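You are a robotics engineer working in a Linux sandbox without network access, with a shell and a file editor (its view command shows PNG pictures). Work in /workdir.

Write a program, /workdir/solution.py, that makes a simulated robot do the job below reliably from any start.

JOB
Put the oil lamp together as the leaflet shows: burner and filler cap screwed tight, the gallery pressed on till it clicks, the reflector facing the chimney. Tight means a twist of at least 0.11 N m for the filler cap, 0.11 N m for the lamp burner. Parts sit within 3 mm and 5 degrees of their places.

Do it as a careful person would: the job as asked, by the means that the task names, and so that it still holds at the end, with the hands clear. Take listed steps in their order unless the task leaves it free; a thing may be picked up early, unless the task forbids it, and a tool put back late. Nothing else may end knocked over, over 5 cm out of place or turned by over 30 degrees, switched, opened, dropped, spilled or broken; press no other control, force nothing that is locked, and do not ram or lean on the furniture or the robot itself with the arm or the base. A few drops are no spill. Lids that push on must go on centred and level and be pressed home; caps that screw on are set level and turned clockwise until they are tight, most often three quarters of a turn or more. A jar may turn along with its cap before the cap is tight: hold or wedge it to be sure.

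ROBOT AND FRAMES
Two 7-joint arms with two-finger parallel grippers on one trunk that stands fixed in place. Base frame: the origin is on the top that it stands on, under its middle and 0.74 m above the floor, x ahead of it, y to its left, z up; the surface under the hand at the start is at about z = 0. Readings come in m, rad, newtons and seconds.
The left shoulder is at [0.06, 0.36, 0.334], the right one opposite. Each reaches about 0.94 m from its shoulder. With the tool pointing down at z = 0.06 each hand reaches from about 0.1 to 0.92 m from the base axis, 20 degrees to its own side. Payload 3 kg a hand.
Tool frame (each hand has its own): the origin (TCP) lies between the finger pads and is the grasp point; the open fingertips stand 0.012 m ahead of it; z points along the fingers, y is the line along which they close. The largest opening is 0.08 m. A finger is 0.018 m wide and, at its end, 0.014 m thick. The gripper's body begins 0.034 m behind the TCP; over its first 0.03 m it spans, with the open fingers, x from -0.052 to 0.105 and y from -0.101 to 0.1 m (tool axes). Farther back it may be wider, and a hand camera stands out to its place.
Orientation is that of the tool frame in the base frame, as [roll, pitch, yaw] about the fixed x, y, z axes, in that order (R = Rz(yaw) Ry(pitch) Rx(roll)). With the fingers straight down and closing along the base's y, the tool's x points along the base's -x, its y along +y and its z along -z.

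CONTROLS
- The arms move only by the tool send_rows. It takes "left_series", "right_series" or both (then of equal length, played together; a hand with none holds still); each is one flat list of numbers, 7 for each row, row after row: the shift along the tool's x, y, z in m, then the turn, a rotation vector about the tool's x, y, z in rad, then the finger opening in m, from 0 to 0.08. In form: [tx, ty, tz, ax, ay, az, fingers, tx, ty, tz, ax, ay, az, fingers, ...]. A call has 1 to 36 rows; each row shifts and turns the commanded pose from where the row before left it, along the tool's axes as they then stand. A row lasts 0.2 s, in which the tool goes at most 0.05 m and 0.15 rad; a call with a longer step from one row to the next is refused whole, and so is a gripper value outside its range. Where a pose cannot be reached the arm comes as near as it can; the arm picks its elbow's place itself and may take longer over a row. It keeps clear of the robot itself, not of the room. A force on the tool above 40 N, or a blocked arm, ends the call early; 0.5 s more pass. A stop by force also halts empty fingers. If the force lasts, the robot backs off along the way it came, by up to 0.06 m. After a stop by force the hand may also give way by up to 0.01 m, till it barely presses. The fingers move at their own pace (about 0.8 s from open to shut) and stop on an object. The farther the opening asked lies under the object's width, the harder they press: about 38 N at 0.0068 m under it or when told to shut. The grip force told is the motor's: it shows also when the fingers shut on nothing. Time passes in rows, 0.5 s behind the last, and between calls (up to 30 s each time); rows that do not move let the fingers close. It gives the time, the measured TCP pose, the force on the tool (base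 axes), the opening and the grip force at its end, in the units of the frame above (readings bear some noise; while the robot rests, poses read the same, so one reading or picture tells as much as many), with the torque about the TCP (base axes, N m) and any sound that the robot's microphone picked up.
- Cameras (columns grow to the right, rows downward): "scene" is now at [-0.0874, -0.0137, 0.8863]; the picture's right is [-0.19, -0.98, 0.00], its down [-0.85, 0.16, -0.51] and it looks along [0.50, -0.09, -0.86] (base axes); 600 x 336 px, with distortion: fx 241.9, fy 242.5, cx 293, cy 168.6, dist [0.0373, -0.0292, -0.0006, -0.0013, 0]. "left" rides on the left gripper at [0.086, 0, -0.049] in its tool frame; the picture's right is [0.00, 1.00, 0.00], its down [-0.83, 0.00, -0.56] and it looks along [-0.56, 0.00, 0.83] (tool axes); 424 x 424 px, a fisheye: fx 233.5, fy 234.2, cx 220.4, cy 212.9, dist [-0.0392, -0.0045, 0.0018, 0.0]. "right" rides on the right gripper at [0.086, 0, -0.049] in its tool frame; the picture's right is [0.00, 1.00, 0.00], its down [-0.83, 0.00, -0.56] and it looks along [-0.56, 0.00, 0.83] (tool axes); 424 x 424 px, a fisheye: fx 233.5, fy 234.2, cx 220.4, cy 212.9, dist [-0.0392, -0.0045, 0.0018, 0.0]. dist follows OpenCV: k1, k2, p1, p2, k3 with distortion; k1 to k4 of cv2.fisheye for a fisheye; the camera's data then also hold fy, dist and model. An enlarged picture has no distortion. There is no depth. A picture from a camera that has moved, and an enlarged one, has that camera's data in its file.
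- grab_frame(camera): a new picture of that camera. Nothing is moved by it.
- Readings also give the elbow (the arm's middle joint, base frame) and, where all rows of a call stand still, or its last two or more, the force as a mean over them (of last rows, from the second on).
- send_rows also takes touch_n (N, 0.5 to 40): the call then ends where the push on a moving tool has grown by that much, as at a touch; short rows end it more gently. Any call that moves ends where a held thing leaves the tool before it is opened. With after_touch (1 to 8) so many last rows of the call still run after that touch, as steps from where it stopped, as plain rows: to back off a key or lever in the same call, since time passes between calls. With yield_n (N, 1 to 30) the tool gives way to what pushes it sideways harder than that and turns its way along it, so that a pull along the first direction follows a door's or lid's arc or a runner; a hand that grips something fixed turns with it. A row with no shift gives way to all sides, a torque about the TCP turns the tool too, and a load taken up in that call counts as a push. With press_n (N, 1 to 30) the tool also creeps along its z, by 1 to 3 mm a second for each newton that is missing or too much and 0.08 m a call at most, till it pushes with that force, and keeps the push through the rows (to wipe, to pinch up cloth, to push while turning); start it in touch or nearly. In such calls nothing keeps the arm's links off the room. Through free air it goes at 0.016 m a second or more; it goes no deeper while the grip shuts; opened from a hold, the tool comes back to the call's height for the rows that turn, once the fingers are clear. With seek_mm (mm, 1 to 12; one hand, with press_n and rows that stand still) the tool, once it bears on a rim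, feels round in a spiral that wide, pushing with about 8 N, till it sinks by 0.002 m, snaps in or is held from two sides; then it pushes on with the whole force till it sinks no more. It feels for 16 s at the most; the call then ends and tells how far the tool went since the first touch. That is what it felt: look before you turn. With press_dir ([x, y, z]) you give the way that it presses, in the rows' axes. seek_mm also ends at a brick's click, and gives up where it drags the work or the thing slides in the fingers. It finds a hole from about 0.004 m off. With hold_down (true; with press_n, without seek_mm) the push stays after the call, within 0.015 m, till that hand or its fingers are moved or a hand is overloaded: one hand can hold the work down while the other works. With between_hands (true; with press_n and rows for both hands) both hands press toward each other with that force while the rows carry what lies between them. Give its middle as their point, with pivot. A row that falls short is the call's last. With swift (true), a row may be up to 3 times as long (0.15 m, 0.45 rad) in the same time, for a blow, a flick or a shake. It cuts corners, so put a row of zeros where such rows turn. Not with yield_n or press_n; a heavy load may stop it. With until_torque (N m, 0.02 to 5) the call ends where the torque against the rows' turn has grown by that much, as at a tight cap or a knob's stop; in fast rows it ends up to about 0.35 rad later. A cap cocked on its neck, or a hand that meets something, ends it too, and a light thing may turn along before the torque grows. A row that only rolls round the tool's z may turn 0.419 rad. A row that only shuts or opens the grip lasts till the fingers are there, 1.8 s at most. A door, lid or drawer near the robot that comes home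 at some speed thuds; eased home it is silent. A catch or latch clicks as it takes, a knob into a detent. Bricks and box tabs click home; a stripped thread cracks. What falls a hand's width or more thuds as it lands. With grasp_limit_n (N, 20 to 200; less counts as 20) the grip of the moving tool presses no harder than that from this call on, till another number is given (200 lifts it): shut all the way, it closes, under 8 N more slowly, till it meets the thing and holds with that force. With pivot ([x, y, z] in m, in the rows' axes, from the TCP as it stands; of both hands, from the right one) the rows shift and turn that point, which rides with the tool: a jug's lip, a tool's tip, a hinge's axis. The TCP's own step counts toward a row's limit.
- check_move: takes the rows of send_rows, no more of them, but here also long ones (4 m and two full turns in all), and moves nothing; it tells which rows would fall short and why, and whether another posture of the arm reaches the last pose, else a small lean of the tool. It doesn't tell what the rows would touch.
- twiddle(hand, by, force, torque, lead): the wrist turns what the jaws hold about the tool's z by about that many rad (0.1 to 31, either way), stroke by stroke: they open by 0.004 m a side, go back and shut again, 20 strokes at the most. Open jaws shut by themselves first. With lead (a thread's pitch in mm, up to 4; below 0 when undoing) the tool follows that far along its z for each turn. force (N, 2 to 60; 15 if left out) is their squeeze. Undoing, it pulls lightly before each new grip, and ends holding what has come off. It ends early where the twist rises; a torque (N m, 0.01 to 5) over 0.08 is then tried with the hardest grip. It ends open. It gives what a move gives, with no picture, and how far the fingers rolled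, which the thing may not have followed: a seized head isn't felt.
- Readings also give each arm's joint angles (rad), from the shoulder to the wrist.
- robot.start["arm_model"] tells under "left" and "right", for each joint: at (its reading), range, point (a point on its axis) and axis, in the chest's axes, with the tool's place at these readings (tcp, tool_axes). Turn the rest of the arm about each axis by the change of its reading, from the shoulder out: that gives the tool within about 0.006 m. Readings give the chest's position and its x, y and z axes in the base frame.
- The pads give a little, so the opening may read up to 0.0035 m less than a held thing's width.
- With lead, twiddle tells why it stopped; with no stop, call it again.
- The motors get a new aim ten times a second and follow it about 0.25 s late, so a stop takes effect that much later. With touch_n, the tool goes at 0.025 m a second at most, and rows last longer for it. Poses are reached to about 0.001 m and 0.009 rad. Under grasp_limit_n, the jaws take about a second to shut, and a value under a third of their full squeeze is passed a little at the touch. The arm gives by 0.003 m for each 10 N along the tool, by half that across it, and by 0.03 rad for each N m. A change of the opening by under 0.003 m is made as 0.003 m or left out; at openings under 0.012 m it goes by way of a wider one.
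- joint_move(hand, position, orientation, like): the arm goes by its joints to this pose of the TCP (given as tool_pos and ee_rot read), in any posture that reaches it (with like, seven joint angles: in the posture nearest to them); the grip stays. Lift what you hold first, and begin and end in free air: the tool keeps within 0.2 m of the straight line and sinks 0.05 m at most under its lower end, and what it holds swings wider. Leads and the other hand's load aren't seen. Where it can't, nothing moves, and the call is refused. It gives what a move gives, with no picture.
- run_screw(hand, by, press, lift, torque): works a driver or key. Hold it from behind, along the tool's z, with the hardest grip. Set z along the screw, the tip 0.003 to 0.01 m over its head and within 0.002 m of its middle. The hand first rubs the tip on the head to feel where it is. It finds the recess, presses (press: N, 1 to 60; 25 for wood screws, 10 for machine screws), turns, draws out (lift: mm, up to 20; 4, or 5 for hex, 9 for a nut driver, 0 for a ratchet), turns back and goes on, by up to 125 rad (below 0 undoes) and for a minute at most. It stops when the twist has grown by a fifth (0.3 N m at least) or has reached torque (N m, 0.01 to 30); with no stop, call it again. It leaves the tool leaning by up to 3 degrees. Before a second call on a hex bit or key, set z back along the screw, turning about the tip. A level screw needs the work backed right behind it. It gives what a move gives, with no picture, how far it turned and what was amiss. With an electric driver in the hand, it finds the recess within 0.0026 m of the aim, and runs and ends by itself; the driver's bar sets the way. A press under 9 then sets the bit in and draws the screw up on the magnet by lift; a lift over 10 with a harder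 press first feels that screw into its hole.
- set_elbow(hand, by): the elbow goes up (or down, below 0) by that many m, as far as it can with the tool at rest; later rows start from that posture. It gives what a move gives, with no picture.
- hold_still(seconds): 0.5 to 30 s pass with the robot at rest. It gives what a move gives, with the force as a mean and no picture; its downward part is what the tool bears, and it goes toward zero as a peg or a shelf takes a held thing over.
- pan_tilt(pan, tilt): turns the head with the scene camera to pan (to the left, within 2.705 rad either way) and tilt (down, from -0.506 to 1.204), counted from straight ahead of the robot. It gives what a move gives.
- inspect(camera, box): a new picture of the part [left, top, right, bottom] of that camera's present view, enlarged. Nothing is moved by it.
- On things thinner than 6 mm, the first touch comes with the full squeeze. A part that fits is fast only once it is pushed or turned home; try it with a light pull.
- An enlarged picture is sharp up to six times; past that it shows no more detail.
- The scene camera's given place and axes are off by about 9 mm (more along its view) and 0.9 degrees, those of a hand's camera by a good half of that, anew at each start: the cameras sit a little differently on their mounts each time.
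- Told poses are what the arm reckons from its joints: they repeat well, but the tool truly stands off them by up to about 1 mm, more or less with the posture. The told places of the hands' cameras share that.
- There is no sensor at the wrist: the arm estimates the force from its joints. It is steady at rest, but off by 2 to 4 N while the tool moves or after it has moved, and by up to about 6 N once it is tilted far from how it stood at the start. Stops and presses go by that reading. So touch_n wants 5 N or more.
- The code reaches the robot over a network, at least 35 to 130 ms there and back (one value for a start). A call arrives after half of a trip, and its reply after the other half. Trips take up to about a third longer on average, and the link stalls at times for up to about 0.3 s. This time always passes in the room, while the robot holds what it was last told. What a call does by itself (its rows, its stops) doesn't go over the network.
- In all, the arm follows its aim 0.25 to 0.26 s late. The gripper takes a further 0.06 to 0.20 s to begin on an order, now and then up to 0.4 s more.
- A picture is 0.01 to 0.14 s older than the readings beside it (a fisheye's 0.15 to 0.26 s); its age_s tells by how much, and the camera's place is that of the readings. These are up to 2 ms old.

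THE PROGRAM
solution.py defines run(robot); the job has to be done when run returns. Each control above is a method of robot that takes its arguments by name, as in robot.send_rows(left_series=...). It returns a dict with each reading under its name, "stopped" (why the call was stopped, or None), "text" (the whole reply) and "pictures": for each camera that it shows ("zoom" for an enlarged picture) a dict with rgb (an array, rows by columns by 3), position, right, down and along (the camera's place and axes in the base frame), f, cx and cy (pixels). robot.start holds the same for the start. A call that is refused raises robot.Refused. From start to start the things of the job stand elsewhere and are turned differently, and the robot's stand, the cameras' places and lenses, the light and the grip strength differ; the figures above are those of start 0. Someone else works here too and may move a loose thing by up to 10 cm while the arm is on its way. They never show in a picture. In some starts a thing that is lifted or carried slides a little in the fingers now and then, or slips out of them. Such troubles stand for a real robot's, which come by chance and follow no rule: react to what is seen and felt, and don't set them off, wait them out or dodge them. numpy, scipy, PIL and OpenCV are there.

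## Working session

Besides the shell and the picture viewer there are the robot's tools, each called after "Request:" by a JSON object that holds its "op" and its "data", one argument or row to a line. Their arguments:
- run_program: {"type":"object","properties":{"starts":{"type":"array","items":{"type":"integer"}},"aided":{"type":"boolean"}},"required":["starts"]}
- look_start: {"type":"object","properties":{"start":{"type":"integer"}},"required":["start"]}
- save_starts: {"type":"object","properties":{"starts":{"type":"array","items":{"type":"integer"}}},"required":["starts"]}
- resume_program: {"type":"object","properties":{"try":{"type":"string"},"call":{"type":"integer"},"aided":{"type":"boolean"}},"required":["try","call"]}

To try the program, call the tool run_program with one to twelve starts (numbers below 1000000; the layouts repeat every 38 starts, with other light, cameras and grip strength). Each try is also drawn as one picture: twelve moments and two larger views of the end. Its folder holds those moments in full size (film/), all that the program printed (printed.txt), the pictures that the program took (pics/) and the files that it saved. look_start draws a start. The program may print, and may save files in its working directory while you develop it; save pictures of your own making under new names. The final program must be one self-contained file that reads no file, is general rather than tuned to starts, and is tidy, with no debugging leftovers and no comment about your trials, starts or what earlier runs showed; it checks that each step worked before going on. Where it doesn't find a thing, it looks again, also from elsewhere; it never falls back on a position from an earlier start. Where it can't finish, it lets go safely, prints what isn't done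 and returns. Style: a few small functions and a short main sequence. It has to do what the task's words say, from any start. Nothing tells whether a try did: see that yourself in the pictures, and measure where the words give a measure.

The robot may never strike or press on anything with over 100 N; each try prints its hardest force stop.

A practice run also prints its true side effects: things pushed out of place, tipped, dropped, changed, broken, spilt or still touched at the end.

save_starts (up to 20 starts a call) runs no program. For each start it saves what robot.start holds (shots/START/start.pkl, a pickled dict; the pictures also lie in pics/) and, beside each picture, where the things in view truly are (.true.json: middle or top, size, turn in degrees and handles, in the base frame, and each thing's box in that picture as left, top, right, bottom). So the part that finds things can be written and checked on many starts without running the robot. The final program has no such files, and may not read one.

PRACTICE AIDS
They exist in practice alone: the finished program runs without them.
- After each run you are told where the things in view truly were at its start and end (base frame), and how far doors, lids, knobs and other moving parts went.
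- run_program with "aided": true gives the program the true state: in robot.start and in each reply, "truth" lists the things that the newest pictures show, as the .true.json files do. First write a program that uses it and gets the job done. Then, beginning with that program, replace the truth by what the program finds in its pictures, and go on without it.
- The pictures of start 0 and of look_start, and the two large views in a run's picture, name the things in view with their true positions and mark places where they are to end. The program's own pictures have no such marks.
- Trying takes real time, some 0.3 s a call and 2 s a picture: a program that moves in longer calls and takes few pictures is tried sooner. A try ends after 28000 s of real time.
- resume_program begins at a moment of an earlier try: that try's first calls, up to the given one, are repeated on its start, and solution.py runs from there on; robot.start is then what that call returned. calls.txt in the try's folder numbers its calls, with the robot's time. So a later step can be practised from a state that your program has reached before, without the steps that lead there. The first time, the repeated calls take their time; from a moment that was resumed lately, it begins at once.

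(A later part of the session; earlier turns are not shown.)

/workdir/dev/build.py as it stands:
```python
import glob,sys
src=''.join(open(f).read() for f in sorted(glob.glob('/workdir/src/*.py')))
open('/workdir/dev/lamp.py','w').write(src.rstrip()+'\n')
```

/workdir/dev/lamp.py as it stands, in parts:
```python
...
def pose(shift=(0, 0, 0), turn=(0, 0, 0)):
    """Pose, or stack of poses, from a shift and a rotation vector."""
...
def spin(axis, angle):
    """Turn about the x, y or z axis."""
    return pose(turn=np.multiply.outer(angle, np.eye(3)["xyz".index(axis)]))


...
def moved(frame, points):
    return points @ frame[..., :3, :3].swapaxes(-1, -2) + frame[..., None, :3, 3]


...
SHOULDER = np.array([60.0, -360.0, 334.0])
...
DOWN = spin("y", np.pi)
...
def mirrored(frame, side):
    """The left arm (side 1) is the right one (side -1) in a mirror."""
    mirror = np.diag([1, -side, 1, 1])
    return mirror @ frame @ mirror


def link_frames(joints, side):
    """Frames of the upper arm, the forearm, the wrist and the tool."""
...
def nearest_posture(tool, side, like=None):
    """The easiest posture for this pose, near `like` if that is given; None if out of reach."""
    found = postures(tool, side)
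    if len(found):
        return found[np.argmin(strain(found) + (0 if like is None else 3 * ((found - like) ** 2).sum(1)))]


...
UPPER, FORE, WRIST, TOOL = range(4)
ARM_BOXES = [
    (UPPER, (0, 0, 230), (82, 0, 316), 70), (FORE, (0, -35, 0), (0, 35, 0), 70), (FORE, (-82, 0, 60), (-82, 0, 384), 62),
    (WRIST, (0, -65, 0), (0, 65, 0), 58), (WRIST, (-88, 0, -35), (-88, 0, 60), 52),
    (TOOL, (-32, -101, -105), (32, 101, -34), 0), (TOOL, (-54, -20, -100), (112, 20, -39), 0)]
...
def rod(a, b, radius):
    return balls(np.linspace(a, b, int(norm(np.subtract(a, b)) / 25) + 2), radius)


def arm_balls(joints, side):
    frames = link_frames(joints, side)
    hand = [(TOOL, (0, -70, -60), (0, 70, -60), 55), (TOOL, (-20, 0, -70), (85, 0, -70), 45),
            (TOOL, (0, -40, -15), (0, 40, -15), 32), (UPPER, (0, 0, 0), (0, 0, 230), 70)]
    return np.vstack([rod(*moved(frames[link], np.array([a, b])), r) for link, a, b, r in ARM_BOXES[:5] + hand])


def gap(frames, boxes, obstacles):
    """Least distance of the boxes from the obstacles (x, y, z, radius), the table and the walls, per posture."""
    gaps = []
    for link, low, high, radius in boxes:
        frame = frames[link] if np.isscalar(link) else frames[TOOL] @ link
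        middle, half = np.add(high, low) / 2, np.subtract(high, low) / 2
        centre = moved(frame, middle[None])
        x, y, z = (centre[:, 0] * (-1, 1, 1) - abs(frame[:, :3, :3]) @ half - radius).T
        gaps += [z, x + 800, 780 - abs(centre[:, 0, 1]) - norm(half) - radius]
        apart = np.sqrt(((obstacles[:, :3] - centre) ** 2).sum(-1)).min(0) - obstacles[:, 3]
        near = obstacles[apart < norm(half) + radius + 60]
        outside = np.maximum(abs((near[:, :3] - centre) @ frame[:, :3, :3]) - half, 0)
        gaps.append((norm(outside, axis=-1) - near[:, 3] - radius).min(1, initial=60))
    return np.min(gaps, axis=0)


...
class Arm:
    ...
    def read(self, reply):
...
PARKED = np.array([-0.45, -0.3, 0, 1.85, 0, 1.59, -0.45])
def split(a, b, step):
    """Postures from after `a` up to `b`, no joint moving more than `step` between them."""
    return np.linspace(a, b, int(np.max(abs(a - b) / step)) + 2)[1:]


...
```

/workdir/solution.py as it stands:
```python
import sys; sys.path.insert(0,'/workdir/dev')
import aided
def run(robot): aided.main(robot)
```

Request:
{"op": "run_program", "data": {
  "starts": [5,10,26,33],
  "aided": true
}}

```text
start 5: the program ran to its end; ended at 436 s after 268 calls; force stops 0; side effects: none; picture: runs/016_start5/film.png
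truly, at the start (base frame, m): oil lamp font middle [0.283, -0.012, 0.056], turned -65.0 degrees; filler sieve middle [0.487, 0.097, 0.011], turned -16.0 degrees; round wick middle [0.427, 0.375, 0.045], turned -87.0 degrees; flame spreader middle [0.243, 0.308, 0.014], turned -104.0 degrees; glass chimney middle [0.322, -0.276, 0.075], turned -90.0 degrees; lamp reflector middle [0.471, -0.248, 0.097], turned -94.0 degrees; filler cap middle [0.371, 0.168, 0.013], turned -28.0 degrees; lamp burner middle [0.22, 0.224, 0.022], turned -31.0 degrees; chimney gallery middle [0.086, -0.157, 0.013], turned -136.0 degrees; lamp leaflet middle [0.662, 0.109, 0.133], turned -81.0 degrees; slotted block middle [0.475, -0.249, 0.018], turned -94.0 degrees; lamp parts rack middle [0.43, 0.305, 0.008], turned -87.0 degrees
truly, at the end (base frame, m): oil lamp font middle [0.283, -0.012, 0.056], turned -65.0 degrees; filler sieve middle [0.306, -0.076, 0.076], turned -94.0 degrees; round wick middle [0.281, -0.023, 0.071], turned -171.0 degrees; flame spreader middle [0.243, 0.308, 0.014], turned -104.0 degrees; glass chimney middle [0.322, -0.276, 0.075], turned -90.0 degrees; lamp reflector middle [0.471, -0.248, 0.097], turned -94.0 degrees; filler cap middle [0.306, -0.076, 0.079], turned -51.0 degrees; lamp burner middle [0.281, -0.024, 0.085], turned -96.0 degrees; chimney gallery middle [0.086, -0.157, 0.013], turned -136.0 degrees
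.89 -3.34] [243.  308.   87.5]
flame spreader: there is no clear route
flame spreader right cost 0.99 tilt 0.0 [ 0.78  0.88  0.63  1.58 -0.63  0.89 -3.34] 409.2
  REFUSED right [ 0.78  0.88  0.63  1.58 -0.63  0.89 -3.34] [243.  308.   87.5]
  REFUSED right [ 0.78  0.88  0.63  1.58 -0.63  0.89 -3.34] [243.  308.   87.5]
  REFUSED right [ 0.78  0.88  0.63  1.58 -0.63  0.89 -3.34] [243.  308.   87.5]
  REFUSED right [ 0.78  0.88  0.63  1.58 -0.63  0.89 -3.34] [243.  308.   87.5]
  REFUSED right [ 0.78  0.88  0.63  1.58 -0.63  0.89 -3.34] [243.  308.   87.5]
  REFUSED right [ 0.78  0.88  0.63  1.58 -0.63  0.89 -3.34] [243.  308.   87.5]
flame spreader: there is no clear route
flame spreader right cost 0.99 tilt 0.0 [ 0.78  0.88  0.63  1.58 -0.63  0.89 -3.34] 418.1
  REFUSED right [ 0.78  0.88  0.63  1.58 -0.63  0.89 -3.34] [243.  308.   87.5]
  REFUSED right [ 0.78  0.88  0.63  1.58 -0.63  0.89 -3.34] [243.  308.   87.5]
  REFUSED right [ 0.78  0.88  0.63  1.58 -0.63  0.89 -3.34] [243.  308.   87.5]
  REFUSED right [ 0.78  0.88  0.63  1.58 -0.63  0.89 -3.34] [243.  308.   87.5]
  REFUSED right [ 0.78  0.88  0.63  1.58 -0.63  0.89 -3.34] [243.  308.   87.5]
  REFUSED right [ 0.78  0.88  0.63  1.58 -0.63  0.89 -3.34] [243.  308.   87.5]
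flame spreader: there is no clear route
flame spreader right cost 0.99 tilt 0.0 [ 0.78  0.88  0.63  1.58 -0.63  0.89 -3.34] 427.1
  REFUSED right [ 0.78  0.88  0.63  1.58 -0.63  0.89 -3.34] [243.  308.   87.5]
  REFUSED right [ 0.78  0.88  0.63  1.58 -0.63  0.89 -3.34] [243.  308.   87.5]
  REFUSED right [ 0.78  0.88  0.63  1.58 -0.63  0.89 -3.34] [243.  308.   87.5]
  REFUSED right [ 0.78  0.88  0.63  1.58 -0.63  0.89 -3.34] [243.  308.   87.5]
  REFUSED right [ 0.78  0.88  0.63  1.58 -0.63  0.89 -3.34] [243.  308.   87.5]
  REFUSED right [ 0.78  0.88  0.63  1.58 -0.63  0.89 -3.34] [243.  308.   87.5]
flame spreader: there is no clear route
Traceback (most recent call last):
  File "/workdir/dev/aided.py", line 86, in main
    try: (fn or L.run)(Counter(robot))
         ~~~~~~~~~~~~~^^^^^^^^^^^^^^^^
  File "/workdir/dev/lamp.py", line 1068, in run
    assemble(cell, part)
    ~~~~~~~~^^^^^^^^^^^^
  File "/workdir/dev/lamp.py", line 1058, in assemble
    raise Trouble(f"the {part.name} is not fitted")
lamp.Trouble: the flame spreader is not fitted
real 1322 cpu 65 calls 268 {'joint_move': (81, 316), 'pan_tilt': (1, 2), 'hold_still': (39, 90), 'grab_frame': (1, 1), 'inspect': (50, 61), 'send_rows': (91, 610), 'twiddle': (5, 176)}

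start 10: the program ran to its end; ended at 104 s after 81 calls; force stops 0; side effects: none; picture: runs/016_start10/film.png
truly, at the start (base frame, m): oil lamp font middle [0.36, -0.055, 0.056], turned 175.0 degrees; filler sieve middle [0.063, 0.198, 0.011], turned 54.0 degrees; round wick middle [0.347, 0.258, 0.045], turned -99.0 degrees; flame spreader middle [0.2, -0.015, 0.014], turned 173.0 degrees; glass chimney middle [0.204, -0.097, 0.075], turned -89.0 degrees; lamp reflector middle [0.38, -0.249, 0.097], turned -85.0 degrees; filler cap middle [0.094, 0.063, 0.013], turned 120.0 degrees; lamp burner middle [0.396, 0.36, 0.022], turned -158.0 degrees; chimney gallery middle [0.203, -0.208, 0.013], turned 119.0 degrees; lamp leaflet middle [0.618, -0.086, 0.133], turned -93.0 degrees; slotted block middle [0.383, -0.248, 0.018], turned -85.0 degrees; lamp parts rack middle [0.337, 0.188, 0.008], turned -99.0 degrees
truly, at the end (base frame, m): oil lamp font middle [0.36, -0.055, 0.056], turned 175.0 degrees; filler sieve middle [0.063, 0.198, 0.011], turned 54.0 degrees; round wick middle [0.347, 0.258, 0.045], turned -99.0 degrees; flame spreader middle [0.2, -0.015, 0.014], turned 173.0 degrees; glass chimney middle [0.204, -0.097, 0.075], turned -89.0 degrees; lamp reflector middle [0.38, -0.249, 0.097], turned -85.0 degrees; filler cap middle [0.094, 0.063, 0.013], turned 120.0 degrees; lamp burner middle [0.396, 0.36, 0.022], turned -158.0 degrees; chimney gallery middle [0.203, -0.208, 0.013], turned 119.0 degrees; lamp leaflet middle [0.618, -0.086, 0.133], turned -93.0 degrees
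27 0.52 0.33 1.68] [ 63.72 197.48  88.12]
  REFUSED right [1.35 0.42 0.21 2.27 0.52 0.33 1.68] [ 63.72 197.48  88.12]
  REFUSED right [1.35 0.42 0.21 2.27 0.52 0.33 1.68] [ 63.72 197.48  88.12]
filler sieve: there is no clear route
filler sieve right cost 1.2 tilt 0.3 [1.35 0.42 0.21 2.27 0.52 0.33 1.68] 73.4
  REFUSED right [1.35 0.42 0.21 2.27 0.52 0.33 1.68] [ 63.72 197.48  88.12]
  REFUSED right [1.35 0.42 0.21 2.27 0.52 0.33 1.68] [ 63.72 197.48  88.12]
  REFUSED right [1.35 0.42 0.21 2.27 0.52 0.33 1.68] [ 63.72 197.48  88.12]
  REFUSED right [1.35 0.42 0.21 2.27 0.52 0.33 1.68] [ 63.72 197.48  88.12]
  REFUSED right [1.35 0.42 0.21 2.27 0.52 0.33 1.68] [ 63.72 197.48  88.12]
  REFUSED right [1.35 0.42 0.21 2.27 0.52 0.33 1.68] [ 63.72 197.48  88.12]
filler sieve: there is no clear route
filler sieve right cost 1.2 tilt 0.3 [1.35 0.42 0.21 2.27 0.52 0.33 1.68] 84.0
  REFUSED right [1.35 0.42 0.21 2.27 0.52 0.33 1.68] [ 63.72 197.48  88.12]
  REFUSED right [1.35 0.42 0.21 2.27 0.52 0.33 1.68] [ 63.72 197.48  88.12]
  REFUSED right [1.35 0.42 0.21 2.27 0.52 0.33 1.68] [ 63.72 197.48  88.12]
  REFUSED right [1.35 0.42 0.21 2.27 0.52 0.33 1.68] [ 63.72 197.48  88.12]
  REFUSED right [1.35 0.42 0.21 2.27 0.52 0.33 1.68] [ 63.72 197.48  88.12]
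  REFUSED right [1.35 0.42 0.21 2.27 0.52 0.33 1.68] [ 63.72 197.48  88.12]
filler sieve: there is no clear route
filler sieve right cost 1.2 tilt 0.3 [1.35 0.42 0.21 2.27 0.52 0.33 1.68] 94.3
  REFUSED right [1.35 0.42 0.21 2.27 0.52 0.33 1.68] [ 63.72 197.48  88.12]
  REFUSED right [1.35 0.42 0.21 2.27 0.52 0.33 1.68] [ 63.72 197.48  88.12]
  REFUSED right [1.35 0.42 0.21 2.27 0.52 0.33 1.68] [ 63.72 197.48  88.12]
  REFUSED right [1.35 0.42 0.21 2.27 0.52 0.33 1.68] [ 63.72 197.48  88.12]
  REFUSED right [1.35 0.42 0.21 2.27 0.52 0.33 1.68] [ 63.72 197.48  88.12]
  REFUSED right [1.35 0.42 0.21 2.27 0.52 0.33 1.68] [ 63.72 197.48  88.12]
filler sieve: there is no clear route
Traceback (most recent call last):
  File "/workdir/dev/aided.py", line 86, in main
    try: (fn or L.run)(Counter(robot))
         ~~~~~~~~~~~~~^^^^^^^^^^^^^^^^
  File "/workdir/dev/lamp.py", line 1068, in run
    assemble(cell, part)
    ~~~~~~~~^^^^^^^^^^^^
  File "/workdir/dev/lamp.py", line 1058, in assemble
    raise Trouble(f"the {part.name} is not fitted")
lamp.Trouble: the filler sieve is not fitted
real 247 cpu 45 calls 81 {'joint_move': (54, 163), 'pan_tilt': (1, 2), 'hold_still': (9, 18), 'grab_frame': (1, 1), 'inspect': (16, 17)}

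start 26: the program ran to its end; ended at 77 s after 80 calls; force stops 0; side effects: none; picture: runs/016_start26/film.png
truly, at the start (base frame, m): oil lamp font middle [0.207, 0.157, 0.056], turned 156.0 degrees; filler sieve middle [0.198, 0.316, 0.011], turned 82.0 degrees; round wick middle [0.387, 0.413, 0.045], turned -68.0 degrees; flame spreader middle [0.305, 0.362, 0.014], turned 45.0 degrees; glass chimney middle [0.155, -0.186, 0.075], turned 38.0 degrees; lamp reflector middle [0.442, -0.123, 0.097], turned -73.0 degrees; filler cap middle [0.426, 0.084, 0.013], turned 148.0 degrees; lamp burner middle [0.255, 0.442, 0.022], turned 33.0 degrees; chimney gallery middle [0.175, -0.01, 0.013], turned -105.0 degrees; lamp parts rack middle [0.414, 0.348, 0.008], turned -68.0 degrees; slotted block middle [0.445, -0.122, 0.018], turned -73.0 degrees; lamp leaflet middle [0.611, 0.166, 0.133], turned -89.0 degrees
truly, at the end (base frame, m): oil lamp font middle [0.207, 0.157, 0.056], turned 156.0 degrees; filler sieve middle [0.198, 0.316, 0.011], turned 82.0 degrees; round wick middle [0.387, 0.413, 0.045], turned -68.0 degrees; flame spreader middle [0.305, 0.362, 0.014], turned 45.0 degrees; glass chimney middle [0.155, -0.186, 0.075], turned 38.0 degrees; lamp reflector middle [0.442, -0.123, 0.097], turned -73.0 degrees; filler cap middle [0.426, 0.084, 0.013], turned 148.0 degrees; lamp burner middle [0.255, 0.442, 0.022], turned 33.0 degrees; chimney gallery middle [0.175, -0.01, 0.013], turned -105.0 degrees
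 0.    2.13 -0.    0.93 -0.31] [135.44 188.18 269.98]
  REFUSED right [ 1.43  0.08  0.    2.13 -0.    0.93 -0.31] [135.44 188.18 269.98]
  REFUSED right [ 1.43  0.08  0.    2.13 -0.    0.93 -0.31] [135.44 188.18 269.98]
  REFUSED right [ 1.43  0.03  0.    2.07 -0.    1.05 -0.31] [135.44 188.18 320.  ]
  REFUSED right [ 1.43  0.08  0.    2.13 -0.    0.93 -0.31] [135.44 188.18 269.98]
  REFUSED right [ 1.43  0.08  0.    2.13 -0.    0.93 -0.31] [135.44 188.18 269.98]
  REFUSED right [ 1.43  0.08  0.    2.13 -0.    0.93 -0.31] [135.44 188.18 269.98]
  REFUSED right [ 1.43  0.03  0.    2.07 -0.    1.05 -0.31] [135.44 188.18 320.  ]
  REFUSED right [ 1.43  0.08  0.    2.13 -0.    0.93 -0.31] [135.44 188.18 269.98]
  REFUSED right [ 1.43  0.08  0.    2.13 -0.    0.93 -0.31] [135.44 188.18 269.98]
  REFUSED right [ 1.43  0.08  0.    2.13 -0.    0.93 -0.31] [135.44 188.18 269.98]
  REFUSED right [ 1.43  0.03  0.    2.07 -0.    1.05 -0.31] [135.44 188.18 320.  ]
  REFUSED right [ 1.43  0.08  0.    2.13 -0.    0.93 -0.31] [135.44 188.18 269.98]
  REFUSED right [ 1.43  0.08  0.    2.13 -0.    0.93 -0.31] [135.44 188.18 269.98]
  REFUSED right [ 1.43  0.08  0.    2.13 -0.    0.93 -0.31] [135.44 188.18 269.98]
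  REFUSED right [ 1.43  0.03  0.    2.07 -0.    1.05 -0.31] [135.44 188.18 320.  ]
  REFUSED right [ 1.43  0.08  0.    2.13 -0.    0.93 -0.31] [135.44 188.18 269.98]
  REFUSED right [ 1.43  0.08  0.    2.13 -0.    0.93 -0.31] [135.44 188.18 269.98]
  REFUSED right [ 1.43  0.08  0.    2.13 -0.    0.93 -0.31] [135.44 188.18 269.98]
  REFUSED right [ 1.43  0.03  0.    2.07 -0.    1.05 -0.31] [135.44 188.18 320.  ]
Traceback (most recent call last):
  File "/workdir/dev/aided.py", line 86, in main
    try: (fn or L.run)(Counter(robot))
         ~~~~~~~~~~~~~^^^^^^^^^^^^^^^^
  File "/workdir/dev/lamp.py", line 1065, in run
    calibrate_on_font(cell, arm)
    ~~~~~~~~~~~~~~~~~^^^^^^^^^^^
  File "/workdir/dev/lamp.py", line 826, in calibrate_on_font
    cell.go(arm, viewpoint(cell, arm, cell.places[FONT][:3, 3], offset, roll))
    ~~~~~~~^^^^^^^^^^^^^^^^^^^^^^^^^^^^^^^^^^^^^^^^^^^^^^^^^^^^^^^^^^^^^^^^^^^
  File "/workdir/dev/lamp.py", line 762, in go
    self.travel(arm, goal)
    ~~~~~~~~~~~^^^^^^^^^^^
  File "/workdir/dev/lamp.py", line 754, in travel
    raise Trouble("there is no clear route")
lamp.Trouble: there is no clear route
real 168 cpu 13 calls 80 {'joint_move': (57, 127), 'pan_tilt': (1, 2), 'hold_still': (7, 13), 'grab_frame': (1, 1), 'inspect': (14, 12)}

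start 33: the program ran to its end; ended at 338 s after 269 calls; force stops 0; side effects: none; picture: runs/016_start33/film.png
truly, at the start (base frame, m): oil lamp font middle [0.305, -0.124, 0.056], turned -105.0 degrees; filler sieve middle [0.31, 0.057, 0.011], turned -3.0 degrees; round wick middle [0.367, 0.294, 0.045], turned -92.0 degrees; flame spreader middle [0.438, 0.035, 0.014], turned -90.0 degrees; glass chimney middle [0.264, -0.487, 0.075], turned 82.0 degrees; lamp reflector middle [0.36, -0.304, 0.097], turned -102.0 degrees; filler cap middle [0.176, 0.023, 0.013], turned 96.0 degrees; lamp burner middle [0.143, 0.214, 0.022], turned -146.0 degrees; chimney gallery middle [0.472, -0.251, 0.013], turned 92.0 degrees; lamp leaflet middle [0.644, -0.157, 0.133], turned -87.0 degrees; slotted block middle [0.364, -0.304, 0.018], turned -102.0 degrees; lamp parts rack middle [0.365, 0.224, 0.008], turned -92.0 degrees
truly, at the end (base frame, m): oil lamp font middle [0.304, -0.124, 0.056], turned -105.0 degrees; filler sieve middle [0.279, -0.187, 0.076], turned -16.0 degrees; round wick middle [0.295, -0.132, 0.071], turned -106.0 degrees; flame spreader middle [0.438, 0.035, 0.014], turned -90.0 degrees; glass chimney middle [0.264, -0.487, 0.075], turned 82.0 degrees; lamp reflector middle [0.36, -0.304, 0.097], turned -102.0 degrees; filler cap middle [0.28, -0.187, 0.079], turned 59.0 degrees; lamp burner middle [0.143, 0.214, 0.022], turned -146.0 degrees; chimney gallery middle [0.472, -0.251, 0.013], turned 92.0 degrees; lamp leaflet middle [0.644, -0.157, 0.133], turned -87.0 degrees
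D right [ 1.32  0.3   0.11  2.1  -0.05  0.75 -0.71] [143. 214. 180.]
  REFUSED right [ 1.31  0.45  0.12  2.11 -0.09  0.59 -0.67] [143. 214. 102.]
  REFUSED right [ 1.32  0.3   0.11  2.1  -0.05  0.75 -0.71] [143. 214. 180.]
  REFUSED right [ 1.31  0.45  0.12  2.11 -0.09  0.59 -0.67] [143. 214. 102.]
  REFUSED right [ 1.32  0.3   0.11  2.1  -0.05  0.75 -0.71] [143. 214. 180.]
  REFUSED right [ 1.31  0.45  0.12  2.11 -0.09  0.59 -0.67] [143. 214. 102.]
  REFUSED right [ 1.32  0.3   0.11  2.1  -0.05  0.75 -0.71] [143. 214. 180.]
  REFUSED right [ 1.31  0.45  0.12  2.11 -0.09  0.59 -0.67] [143. 214. 102.]
  REFUSED right [ 1.32  0.3   0.11  2.1  -0.05  0.75 -0.71] [143. 214. 180.]
  REFUSED right [ 1.31  0.45  0.12  2.11 -0.09  0.59 -0.67] [143. 214. 102.]
  REFUSED right [ 1.32  0.3   0.11  2.1  -0.05  0.75 -0.71] [143. 214. 180.]
burner: there is no clear route
burner right cost 1.56 tilt 0.0 [ 1.31  0.45  0.12  2.11 -0.09  0.59 -0.67] 328.3
  REFUSED right [ 1.31  0.45  0.12  2.11 -0.09  0.59 -0.67] [143. 214. 102.]
  REFUSED right [ 1.32  0.3   0.11  2.1  -0.05  0.75 -0.71] [143. 214. 180.]
  REFUSED right [ 1.31  0.45  0.12  2.11 -0.09  0.59 -0.67] [143. 214. 102.]
  REFUSED right [ 1.32  0.3   0.11  2.1  -0.05  0.75 -0.71] [143. 214. 180.]
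  REFUSED right [ 1.31  0.45  0.12  2.11 -0.09  0.59 -0.67] [143. 214. 102.]
  REFUSED right [ 1.32  0.3   0.11  2.1  -0.05  0.75 -0.71] [143. 214. 180.]
  REFUSED right [ 1.31  0.45  0.12  2.11 -0.09  0.59 -0.67] [143. 214. 102.]
  REFUSED right [ 1.32  0.3   0.11  2.1  -0.05  0.75 -0.71] [143. 214. 180.]
  REFUSED right [ 1.31  0.45  0.12  2.11 -0.09  0.59 -0.67] [143. 214. 102.]
  REFUSED right [ 1.32  0.3   0.11  2.1  -0.05  0.75 -0.71] [143. 214. 180.]
  REFUSED right [ 1.31  0.45  0.12  2.11 -0.09  0.59 -0.67] [143. 214. 102.]
  REFUSED right [ 1.32  0.3   0.11  2.1  -0.05  0.75 -0.71] [143. 214. 180.]
burner: there is no clear route
Traceback (most recent call last):
  File "/workdir/dev/aided.py", line 86, in main
    try: (fn or L.run)(Counter(robot))
         ~~~~~~~~~~~~~^^^^^^^^^^^^^^^^
  File "/workdir/dev/lamp.py", line 1068, in run
    assemble(cell, part)
    ~~~~~~~~^^^^^^^^^^^^
  File "/workdir/dev/lamp.py", line 1058, in assemble
    raise Trouble(f"the {part.name} is not fitted")
lamp.Trouble: the burner is not fitted
real 908 cpu 52 calls 269 {'joint_move': (112, 280), 'pan_tilt': (1, 2), 'hold_still': (33, 73), 'grab_frame': (1, 1), 'inspect': (43, 50), 'send_rows': (76, 348), 'twiddle': (3, 101)}
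```

```bash
cd /workdir; python3 - <<'E'
p='src/d_arm.py'; s=open(p).read()
a=s.index('def arm_balls'); b=s.index('def gap(')
s=s[:a]+'''def arm_balls(joints, side):
    frames = link_frames(joints, side)
    hand = [(TOOL, (0, -70, -60), (0, 70, -60), 55), (TOOL, (-20, 0, -70), (85, 0, -70), 45),
            (TOOL, (0, -40, -15), (0, 40, -15), 32), (UPPER, (0, 0, 0), (0, 0, 230), 65)]
    shoulder = mirrored(pose(SHOULDER) @ spin("z", joints[0]), side)
    return np.vstack([rod(*moved(frames[link], np.array([a, b])), r) for link, a, b, r in ARM_BOXES[:5] + hand]
                     + [rod(*moved(shoulder, np.array([(0, 0, z), (0, y, 0)])), 58) for y in (-75, 75) for z in (-130, 130)]
                     + [rod(shoulder[:3, 3] * (1, 1, 0), shoulder[:3, 3], 65)])


'''+s[b:]
open(p,'w').write(s)
E
python3 dev/build.py; cat > dev/s2.py <<'E'
import aided,truth
from aided import *
import lamp
def g(j,side):
    obs=arm_balls(PARKED,-side); fr=link_frames(np.array([j]),side)
    out=[]
    for link,low,high,radius in ARM_BOXES:
        f=fr[link][0]; mid,half=np.add(high,low)/2,np.subtract(high,low)/2
        o=np.maximum(abs((obs[:,:3]-moved(f,mid[None]))@f[:3,:3])-half,0); out.append(round((norm(o,axis=1)-obs[:,3]-radius).min()))
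    return side,fr[TOOL,0,:3,3].round(),min(out),out
import re,glob
seen=set()
for f in sorted(glob.glob('/workdir/runs/01[0126]*/printed.txt')):
    txt=open(f).read(); ref=set()
    for m in re.finditer(r'REFUSED (left|right) \[(.*?)\]',txt):
        j=tuple(np.array(m[2].split(),float))
        if j not in ref: ref.add(j); print('REF',*g(np.array(j),1 if m[1]=='left' else -1))
    for m in re.finditer(r'(left|right) cost.*\[(.*)\]',txt):
        j=tuple(np.array(m[2].split(),float)); r=g(np.array(j),1 if m[1]=='left' else -1)
        if j not in ref and r[2]<80: print(f[14:25],*r)
for ang,z,yaw,r0 in ((-.3,230,0,220),(-.3,230,1.5,200),(-.3,230,-1.5,200),(-.9,230,0,180),(0.1,230,0,220),(-.3,400,0,200)):
    for r in (r0+20,r0):
        T=pose((60+r*np.cos(ang),360+r*np.sin(ang),z),(0,0,yaw))@DOWN; print('REF' if r==r0 else 'ok ',*g(nearest_posture(T,-1),-1))
E
cd dev; python3 s2.py
```

```text
010_start20 1 [ 244. -241.  198.] 22 [367, 353, 81, 38, 51, 22, 62]
012_start13 -1 [277. 294. 135.] 1 [327, 310, 60, 1, 76, 46, 112]
012_start35 -1 [214. 162.  89.] 69 [362, 348, 121, 90, 69, 119, 118]
012_start35 1 [ 220. -293.   72.] -12 [307, 297, 31, -12, 20, 72, 52]
REF -1 [ 63. 199.  88.] 17 [347, 345, 94, 79, 29, 17, 44]
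REF -1 [138. 188. 273.] -1 [437, 432, 121, 111, 32, 21, -1]
REF -1 [137. 186. 317.] 4 [452, 447, 132, 103, 54, 24, 4]
REF -1 [140. 213. 101.] -18 [344, 336, 54, 49, -18, 58, 41]
REF -1 [143. 213. 177.] -17 [377, 371, 58, 52, -17, 21, 5]
016_start33 -1 [366. 296. 144.] 71 [325, 306, 131, 71, 163, 125, 200]
REF -1 [248. 307.  88.] 14 [336, 323, 61, 14, 45, 31, 82]
016_start5/ -1 [222. 222.  99.] 36 [344, 329, 74, 36, 37, 86, 82]
ok  -1 [289. 289. 230.] 27 [341, 326, 94, 41, 91, 107, 27]
REF -1 [270. 295. 230.] 8 [338, 324, 79, 27, 73, 88, 8]
ok  -1 [270. 295. 230.] 18 [343, 328, 81, 30, 73, 18, 99]
REF -1 [251. 301. 230.] -2 [340, 326, 66, 17, 54, -2, 80]
ok  -1 [270. 295. 230.] 18 [374, 355, 95, 48, 73, 18, 99]
REF -1 [251. 301. 230.] 0 [363, 346, 77, 32, 54, 0, 81]
ok  -1 [184. 203. 230.] 2 [406, 396, 97, 77, 25, 2, 11]
REF -1 [172. 219. 230.] -11 [395, 387, 81, 65, 6, -11, -4]
ok  -1 [299. 384. 230.] 23 [264, 250, 78, 23, 117, 116, 58]
REF -1 [279. 382. 230.] 6 [271, 259, 63, 6, 98, 96, 39]
ok  -1 [270. 295. 400.] 31 [354, 340, 87, 31, 69, 108, 33]
REF -1 [251. 301. 400.] 15 [352, 339, 71, 17, 57, 89, 15]
```

```bash
cd /workdir; grep -v REFUSED runs/016_start5/printed.txt | cut -c1-210 | head -120
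```

```text
cal [ -0.64   2.82   5.03  -4.68 -19.09 -11.57] [  280.74   -25.09     0.01     0.       0.   -1131.54] [0.8, 0.85, 0.84, 0.85]
cal [4.91 1.04 1.34 0.85 0.95 4.59] [  281.15   -24.82     0.       0.       0.   -1131.75] [0.78, 0.86, 0.86, 0.85]
  @ 46
/workdir/dev/lamp.py:932: RuntimeWarning: invalid value encountered in arccos
  print(part.name, arm.name, 'cost', round(way.cost, 2), 'tilt', round(np.arccos(-way.tool[2, 2]), 2), way.hover.round(2), STATE.get('clock'))  # DBG
filler sieve left cost 0.08 tilt nan [ 0.62  0.32 -0.06  2.39  0.04  0.43  0.5 ] 60.6
  loose [ 486.45   95.96   -0.15    0.      0.   -279.25] [-0.24 -1.15] 0.74 T[487.0, 97.0, 11.0, 0.0]
  grip 20.3
  held 1 ([-0.3, 0.4, 0.7, 2.7], 0.65) ([-2.0, 0.5, 2.0, 5.5], 0.83) ([-1.8, 0.5, 1.9, 23.6], 0.87)
  mouth [ 0.57 -0.38 -0.11  0.    0.   -3.28] 0.92
  @ 61
  over [-0.02  0.25 17.47]
  in 65 [-0.02  0.25 -1.  ] [0.1 0.4 3. ] False
  @ 67
  mouth [ 0.13 -0.05  0.28  0.    0.   -5.68] 0.91
  fitted [-0.01 -0.06 -1.59 -3.47 -9.08  0.  ] 0.9 T[306.0, -75.0, 76.0, 65.0]
  @ 69
filler cap right cost 0.07 tilt 0.0 [ 0.99  0.56  0.05  1.97 -0.05  0.61 -0.8 ] 92.7
  loose [ 370.42  167.44   -0.05    0.      0.   -488.69] [-0.25 -0.77] 0.84 T[371.0, 168.0, 13.0, 0.0]
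  grip 30.5
  held 0 ([-0.6, 0.3, 0.3, 2.8], 0.72) ([-0.8, 0.2, 0.4, 3.1], 0.73) ([-0.9, 0.2, 0.5, 8.1], 0.75)
  mouth [-1.12  0.35 -0.46  0.    0.    6.76] 0.85
  @ 85
  over [ 0.08 -0.08 24.94]
  in 89 [ 0.56  1.07 20.99] [-0.4  1.7  0.9] True
  seek 90 [-0.93  1.36 11.79] [-0.2  0.4  1.1] stopped in row 5 (right hand): it sank and bears again, or is held from two sides; the commanded pose is now the measured one
  in 91 [-1.03  1.26 11.79] [ 1.1  0.5 -1.2] True
  seek 92 [0.25 0.47 5.79] [ 1.8  1.5 -0.5] stopped in row 5 (right hand): it sank and bears again, or is held from two sides; the commanded pose is now the measured one
  @ 94
  arc right 4.2 [ 0.67 -0.1   0.19  2.81  0.04  0.43 -2.58] 131.4
  mouth [ 0.62 -0.19  0.24  0.    0.    0.12] 0.76
  fitted [-0.17 -0.27  5.46 18.38 -3.92 -0.  ] 0.86 T[306.0, -76.0, 85.0, 72.0]
  turn 4.18 [ 1.9 -0.2  5.7] [-0.44  0.29  0.08] False
  mouth [ 0.15 -0.02  0.21  0.    0.    0.01] 0.78
  fitted [-0.11 -0.03  4.84  7.11  0.47  0.  ] 0.82 T[306.0, -76.0, 84.0, 71.0]
  turn 4.16 [ 2.5 -1.6  5.1] [-0.22  0.24 -0.02] False
  mouth [-0.2   0.36 -0.02  0.    0.   -0.23] 0.8
  fitted [-0.12 -0.26  3.14 12.19 -1.13  0.  ] 0.82 T[306.0, -76.0, 82.0, 69.0]
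  turn 4.17 [-0.3  0.4  1.6] [-0.15  0.24 -0.08] False
  mouth [ 0.11 -0.26  0.04  0.    0.    0.16] 0.8
  fitted [-0.09 -0.25  1.87 10.59 -1.35  0.  ] 0.84 T[306.0, -76.0, 81.0, 68.0]
  turn 4.15 [0.8 0.3 1.3] [-0.33  0.26  0.05] False
  mouth [-0.   -0.1   0.13  0.    0.    0.06] 0.82
  fitted [ 0.   -0.28  0.59  8.26 -3.59 -0.  ] 0.84 T[306.0, -76.0, 80.0, 67.0]
  twiddle 128 None | , tilt: [-0.002, 1.15]
fingers rolled: 1.204
strokes: 2 197.4
  mouth [ 0.19  0.32 -0.16  0.    0.   -0.21] 0.79
  fitted [ 0.   -0.14  0.22 11.06 -2.87 -0.  ] 0.82 T[306.0, -76.0, 79.0, 66.0]
  ! 133 216.5 None the twist at the wrist rose to the torque asked for
  twiddle 133 the twist at the wrist rose to the torque asked for | , tilt: [-0.002, 1.15]
fingers rolled: 0.855
strokes: 2
stopped: the twist at the wrist rose to the torque asked for 216.5
  mouth [-0.09 -0.17 -0.01  0.    0.    0.11] 0.78
  fitted [ 0.07  0.   -0.15 -1.7   3.52  0.  ] 0.84 T[306.0, -76.0, 79.0, 66.0]
  @ 136
wick left cost 0.44 tilt 0.0 [ 0.09 -0.13 -0.14  2.83 -0.04  0.45 -0.48] 218.5
  loose [  425.77   373.6      3.92    -2.37    -1.46 -1518.44] [ 1.33 -1.3 ] 0.86 T[427.0, 375.0, 45.0, 4.0]
  grip 19.4
  held 0 ([-0.9, 0.3, 0.4, -2.9], 0.87) ([-1.3, 0.3, 0.7, -0.6], 0.88) ([-1.2, 0.3, 0.6, -1.8], 0.88)
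  mouth [-0.08 -0.39  0.38  0.    0.   -4.1 ] 0.87
  @ 149
  over [-0.18  0.16 86.33]
  in 153 [-0.18  0.16 -1.  ] [-1.3  0.7  2.1] False
  @ 155
  mouth [ 0.3   0.53  0.01  0.    0.   -1.66] 0.85
  fitted [ -0.16  -0.11  -0.38  -0.64 -11.57   0.  ] 0.85 T[281.0, -24.0, 71.0, 30.0]
  @ 157
burner right cost 0.05 tilt 0.0 [ 1.19  0.51  0.11  2.01 -0.09  0.63 -0.71] 252.1
  loose [ 219.85  222.09   -0.14    0.      0.   -541.05] [ 0.85 -1.72] 0.77 T[220.0, 224.0, 22.0, 0.0]
  grip 31.6
  held 0 ([-1.1, 0.2, 0.6, 4.3], 0.84) ([-1.2, 0.2, 0.7, 4.6], 0.85) ([-1.2, 0.2, 0.7, 9.5], 0.85)
  mouth [-0.76 -0.37  0.07  0.    0.    4.01] 0.78
  @ 171
  over [-0.09 -0.25 53.46]
  in 175 [ 0.55  0.07 31.35] [ 2.   1.7 -2.8] True
  seek 176 [0.73 1.25 5.04] [ 1.6  1.1 -0.5] stopped in row 5 (right hand): it sank and bears again, or is held from two sides; the commanded pose is now the measured one
  @ 178
  arc right 4.2 [ 0.73 -0.08  0.27  2.72  0.04  0.5  -2.83] 287.2
  mouth [ 0.09  0.77 -0.11  0.    0.    6.16] 0.8
  fitted [ 0.18 -0.1   6.37  0.55  1.65  0.  ] 0.79 T[281.0, -24.0, 91.0, 69.0]
  turn 4.18 [-1.5  0.6  5.6] [-0.24 -0.02  0.1 ] False
  mouth [ 0.39  0.19 -0.18  0.    0.    1.65] 0.8
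  fitted [-0.01 -0.02  5.13  0.85  0.28  0.  ] 0.8 T[281.0, -24.0, 90.0, 68.0]
  turn 4.16 [-2.1  0.6  3.6] [-0.38 -0.02  0.05] False
  mouth [-0.1  -0.79  0.16  0.    0.   -7.13] 0.77
  fitted [-0.11 -0.41  3.31  9.31  3.96  0.  ] 0.83 T[281.0, -24.0, 88.0, 66.0]
  turn 3.03 [ 0.7 -0.1  1. ] [-0.07  0.22 -0.02] True
  mouth [ 0.09 -0.01  0.03  0.    0.    0.48] 0.78
  fitted [ 0.05 -0.38  2.08 13.06  3.75  0.  ] 0.81 T[281.0, -24.0, 87.0, 65.0]
  twiddle 205 None | , tilt: [-0.002, 1.15]
fingers rolled: 1.204
strokes: 2 345.0
  mouth [ 0.08  0.1   0.13  0.    0.   -0.32] 0.78
  fitted [-0.09  0.04  2.   -4.71 -1.15  0.  ] 0.81 T[281.0, -24.0, 87.0, 65.0]
  turn 4.15 [2.6 0.2 2.2] [-0.19  0.37  0.12] False
  mouth [-0.09 -0.12  0.15  0.    0.    4.78] 0.75
  fitted [ 0.03  0.16  0.84 -8.11 -2.74 -0.  ] 0.78 T[281.0, -24.0, 86.0, 64.0]
  turn 1.68 [-0.5  5.8  2.6] [-0.32  0.45  0.01] False
  mouth [-0.53 -0.01  0.21  0.    0.    3.4 ] 0.72
  fitted [ 0.2  -0.21 -0.18 13.51  7.9   0.  ] 0.81 T[281.0, -24.0, 86.0, 64.0]
  twiddle 224 None | , tilt: [-0.002, 1.15]
fingers rolled: 1.204
strokes: 2 377.1
  mouth [0.03 0.12 0.12 0.   0.   0.26] 0.75
  fitted [ 0.31 -0.21 -0.67 15.94  8.97 -0.  ] 0.8 T[281.0, -24.0, 85.0, 63.0]
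  ! 229 394.6 None the twist at the wrist rose to the torque asked for
  twiddle 229 the twist at the wrist rose to the torque asked for | , tilt: [-0.002, 1.15]
fingers rolled: 0.367
strokes: 2
stopped: the twist at the wrist rose to the torque asked for 394.6
  mouth [ 0.5   0.69 -0.19  0.    0.    0.87] 0.85
  fitted [ 0.11 -0.24  0.1   3.19  0.39 -0.  ] 0.83 T[281.0, -24.0, 85.0, 63.0]
  @ 232
flame spreader right cost 0.99 tilt 0.0 [ 0.78  0.88  0.63  1.58 -0.63  0.89 -3.34] 396.6
flame spreader: there is no clear route
flame spreader right cost 0.99 tilt 0.0 [ 0.78  0.88  0.63  1.58 -0.63  0.89 -3.34] 409.2
flame spreader: there is no clear route
flame spreader right cost 0.99 tilt 0.0 [ 0.78  0.88  0.63  1.58 -0.63  0.89 -3.34] 418.1
```

```bash
cd /workdir; for d in runs/016_*; do echo $d $(stat -c %y $d/check.pkl $d/log.pkl $d/solution.py $d/printed.txt $d/film.png 2>/dev/null | cut -c12-19); done; grep -v REFUSED runs/016_start33/printed.txt | cut -c1-170 | grep -v "mouth\|@\|^fingers\|^strokes\|^stopped" | head -48; grep "^cal" runs/016_start{10,26}/printed.txt
```

```text
runs/016_start10 01:31:24 01:33:18 01:29:11 01:33:18 00:00:00
runs/016_start26 01:32:02 01:29:13 01:32:02 00:00:00
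runs/016_start33 01:42:41 01:44:21 01:29:13 01:44:21 00:00:00
runs/016_start5 01:49:38 01:51:14 01:29:12 01:51:14 00:00:00
cal [ 2.31  1.56 -3.92 14.83  2.32 -1.36] [  294.26  -132.79    -0.01    -0.      -0.   -1824.55] [0.76, 0.84, 0.85, 0.88]
cal [-8.35 -5.71 -0.32 -4.26 -3.66  5.6 ] [  294.88  -132.07     0.01    -0.      -0.   -1827.82] [0.83, 0.87, 0.87, 0.84]
filler sieve left cost 0.24 tilt 0.0 [ 0.88  0.11  0.    2.74 -0.    0.28 -0.48] 60.0
  loose [309.53  55.99  -0.11   0.     0.   -52.36] [-0.42 -1.03] 0.76 T[310.0, 57.0, 11.0, 0.0]
  grip 20.4
  held 0 ([-1.0, 0.3, 0.4, 5.5], 0.81) ([-1.7, 0.4, 0.9, 5.3], 0.83) ([-1.5, 0.4, 0.6, 21.7], 0.88)
  over [ 0.05 -0.29 17.29]
  in 63 [ 0.05 -0.29 -1.  ] [0.4 0.3 2.1] False
  fitted [ 0.08 -0.07 -0.22  4.26 -2.43 -0.  ] 0.91 T[280.0, -188.0, 76.0, 65.0]
filler cap left cost 0.73 tilt 0.0 [ 1.24  0.05 -0.    2.85 -0.    0.23  0.56] 93.5
  loose [ 175.55   22.59   -0.19    0.      0.   1675.52] [-0.36  0.49] 0.84 T[176.0, 23.0, 13.0, 0.0]
  grip 30.4
  held 1 ([0.2, 0.4, 0.3, -1.6], 0.63) ([-1.2, 0.2, 1.6, 4.3], 0.77) ([-1.2, 0.3, 1.6, 11.5], 0.79)
  over [ 0.23 -0.59 25.31]
  in 86 [ 0.35 -0.37 11.48] [ 0.6  0.4 -0.7] True
  seek 87 [ 0.16 -1.37  5.28] [0.8 0.7 0.2] stopped in row 5 (left hand): it sank and bears again, or is held from two sides; the commanded pose is now the measured one
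  arc left 1.95 [1.19 0.41 0.   2.07 0.   0.67 1.37] 123.8
  fitted [ -0.14   0.46   5.68 -16.86 -10.65   0.  ] 0.89 T[280.0, -188.0, 85.0, 72.0]
  turn -1.74 [-0.1  0.2  2.6] [0.06 0.1  0.06] False
  fitted [ -0.09   0.1    5.82  -9.06 -10.67   0.  ] 0.81 T[280.0, -188.0, 84.0, 71.0]
  turn -1.73 [-0.6  1.8  3.4] [0.01 0.21 0.02] False
  fitted [ -0.19   0.22   5.06 -11.84 -10.22  -0.  ] 0.82 T[280.0, -188.0, 84.0, 71.0]
  turn -1.73 [-2.1 -0.3  3.8] [0.03 0.3  0.04] False
  fitted [ -0.09   0.21   4.48  -8.32 -12.55   0.  ] 0.81 T[280.0, -188.0, 83.0, 70.0]
  turn -1.73 [ 1.6 -0.7  2.7] [ 0.    0.41 -0.03] False
  fitted [-0.14  0.06  3.92 -9.07 -8.68 -0.  ] 0.82 T[280.0, -188.0, 83.0, 70.0]
  turn -1.02 [2.2 0.6 0. ] [-0.04  0.3  -0.07] True
  fitted [ -0.12   0.16   3.55 -12.3  -12.48  -0.  ] 0.82 T[280.0, -188.0, 82.0, 69.0]
  twiddle 129 None | , tilt: [0.0, 1.15]
  fitted [ -0.24   0.26   3.   -10.54 -11.38  -0.  ] 0.84 T[280.0, -188.0, 82.0, 69.0]
  turn -1.73 [ 0.  -1.1  5.9] [ 0.21  0.19 -0.01] False
  fitted [ -0.01   0.22   2.56  -8.16 -10.87   0.  ] 0.81 T[280.0, -188.0, 81.0, 68.0]
  turn -1.73 [-2.7  0.   2.2] [-0.12  0.01  0.05] False
  fitted [-0.18  0.02  1.86 -9.49 -9.46  0.  ] 0.82 T[280.0, -187.0, 81.0, 68.0]
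  turn -1.73 [-0.7 -0.6  4.7] [ 0.05  0.19 -0.02] False
  fitted [ -0.11   0.24   1.18  -7.79 -11.54  -0.  ] 0.84 T[280.0, -187.0, 80.0, 67.0]
  turn -1.73 [-3.   0.7  6.1] [0.05 0.09 0.02] False
  fitted [-0.1   0.07  0.68 -9.59 -9.07  0.  ] 0.81 T[280.0, -187.0, 79.0, 66.0]
  ! 162 237.2 None the twist at the wrist rose to the torque asked for
  twiddle 162 the twist at the wrist rose to the torque asked for | , tilt: [0.0, 1.15]
  fitted [ -0.18   0.2    0.23  -9.69 -11.39   0.  ] 0.85 T[280.0, -187.0, 79.0, 66.0]
  ! 167 253.2 None the twist at the wrist rose to the torque asked for
  twiddle 167 the twist at the wrist rose to the torque asked for | , tilt: [0.0, 1.15]
  fitted [  0.03   0.37  -0.26 -17.69 -12.88   0.  ] 0.88 T[280.0, -187.0, 79.0, 66.0]
wick right cost 0.04 tilt 0.0 [ 1.08  0.75  0.07  1.45 -0.06  0.94 -0.63] 255.2
  loose [  365.96   293.07     4.06     2.73     0.12 -1605.7 ] [ 0.97 -1.01] 0.84 T[367.0, 294.0, 45.0, 4.0]
  grip 18.7
  held 0 ([0.5, 0.4, 0.6, -1.2], 0.86) ([0.3, 0.4, 0.7, -0.1], 0.87) ([0.3, 0.4, 0.7, -0.1], 0.87)
runs/016_start10/printed.txt:cal [ 1.57 -1.6   5.08 -5.95 -4.53  8.02] [ 350.19  -47.      0.01    0.      0.   3057.34] [0.85, 0.83, 0.88, 0.81]
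runs/016_start10/printed.txt:cal [-1.38 -0.32  5.18  3.23 -4.37 -4.8 ] [ 350.15  -47.17    0.01    0.      0.   3053.73] [0.85, 0.86, 0.88, 0.87]
runs/016_start26/printed.txt:cal [ 0.03  1.32 -4.7   4.37  1.33 -4.79] [ 199.73  169.05   -0.02    0.      0.   2729.76] [0.86, 0.86, 0.88, 0.8]
```

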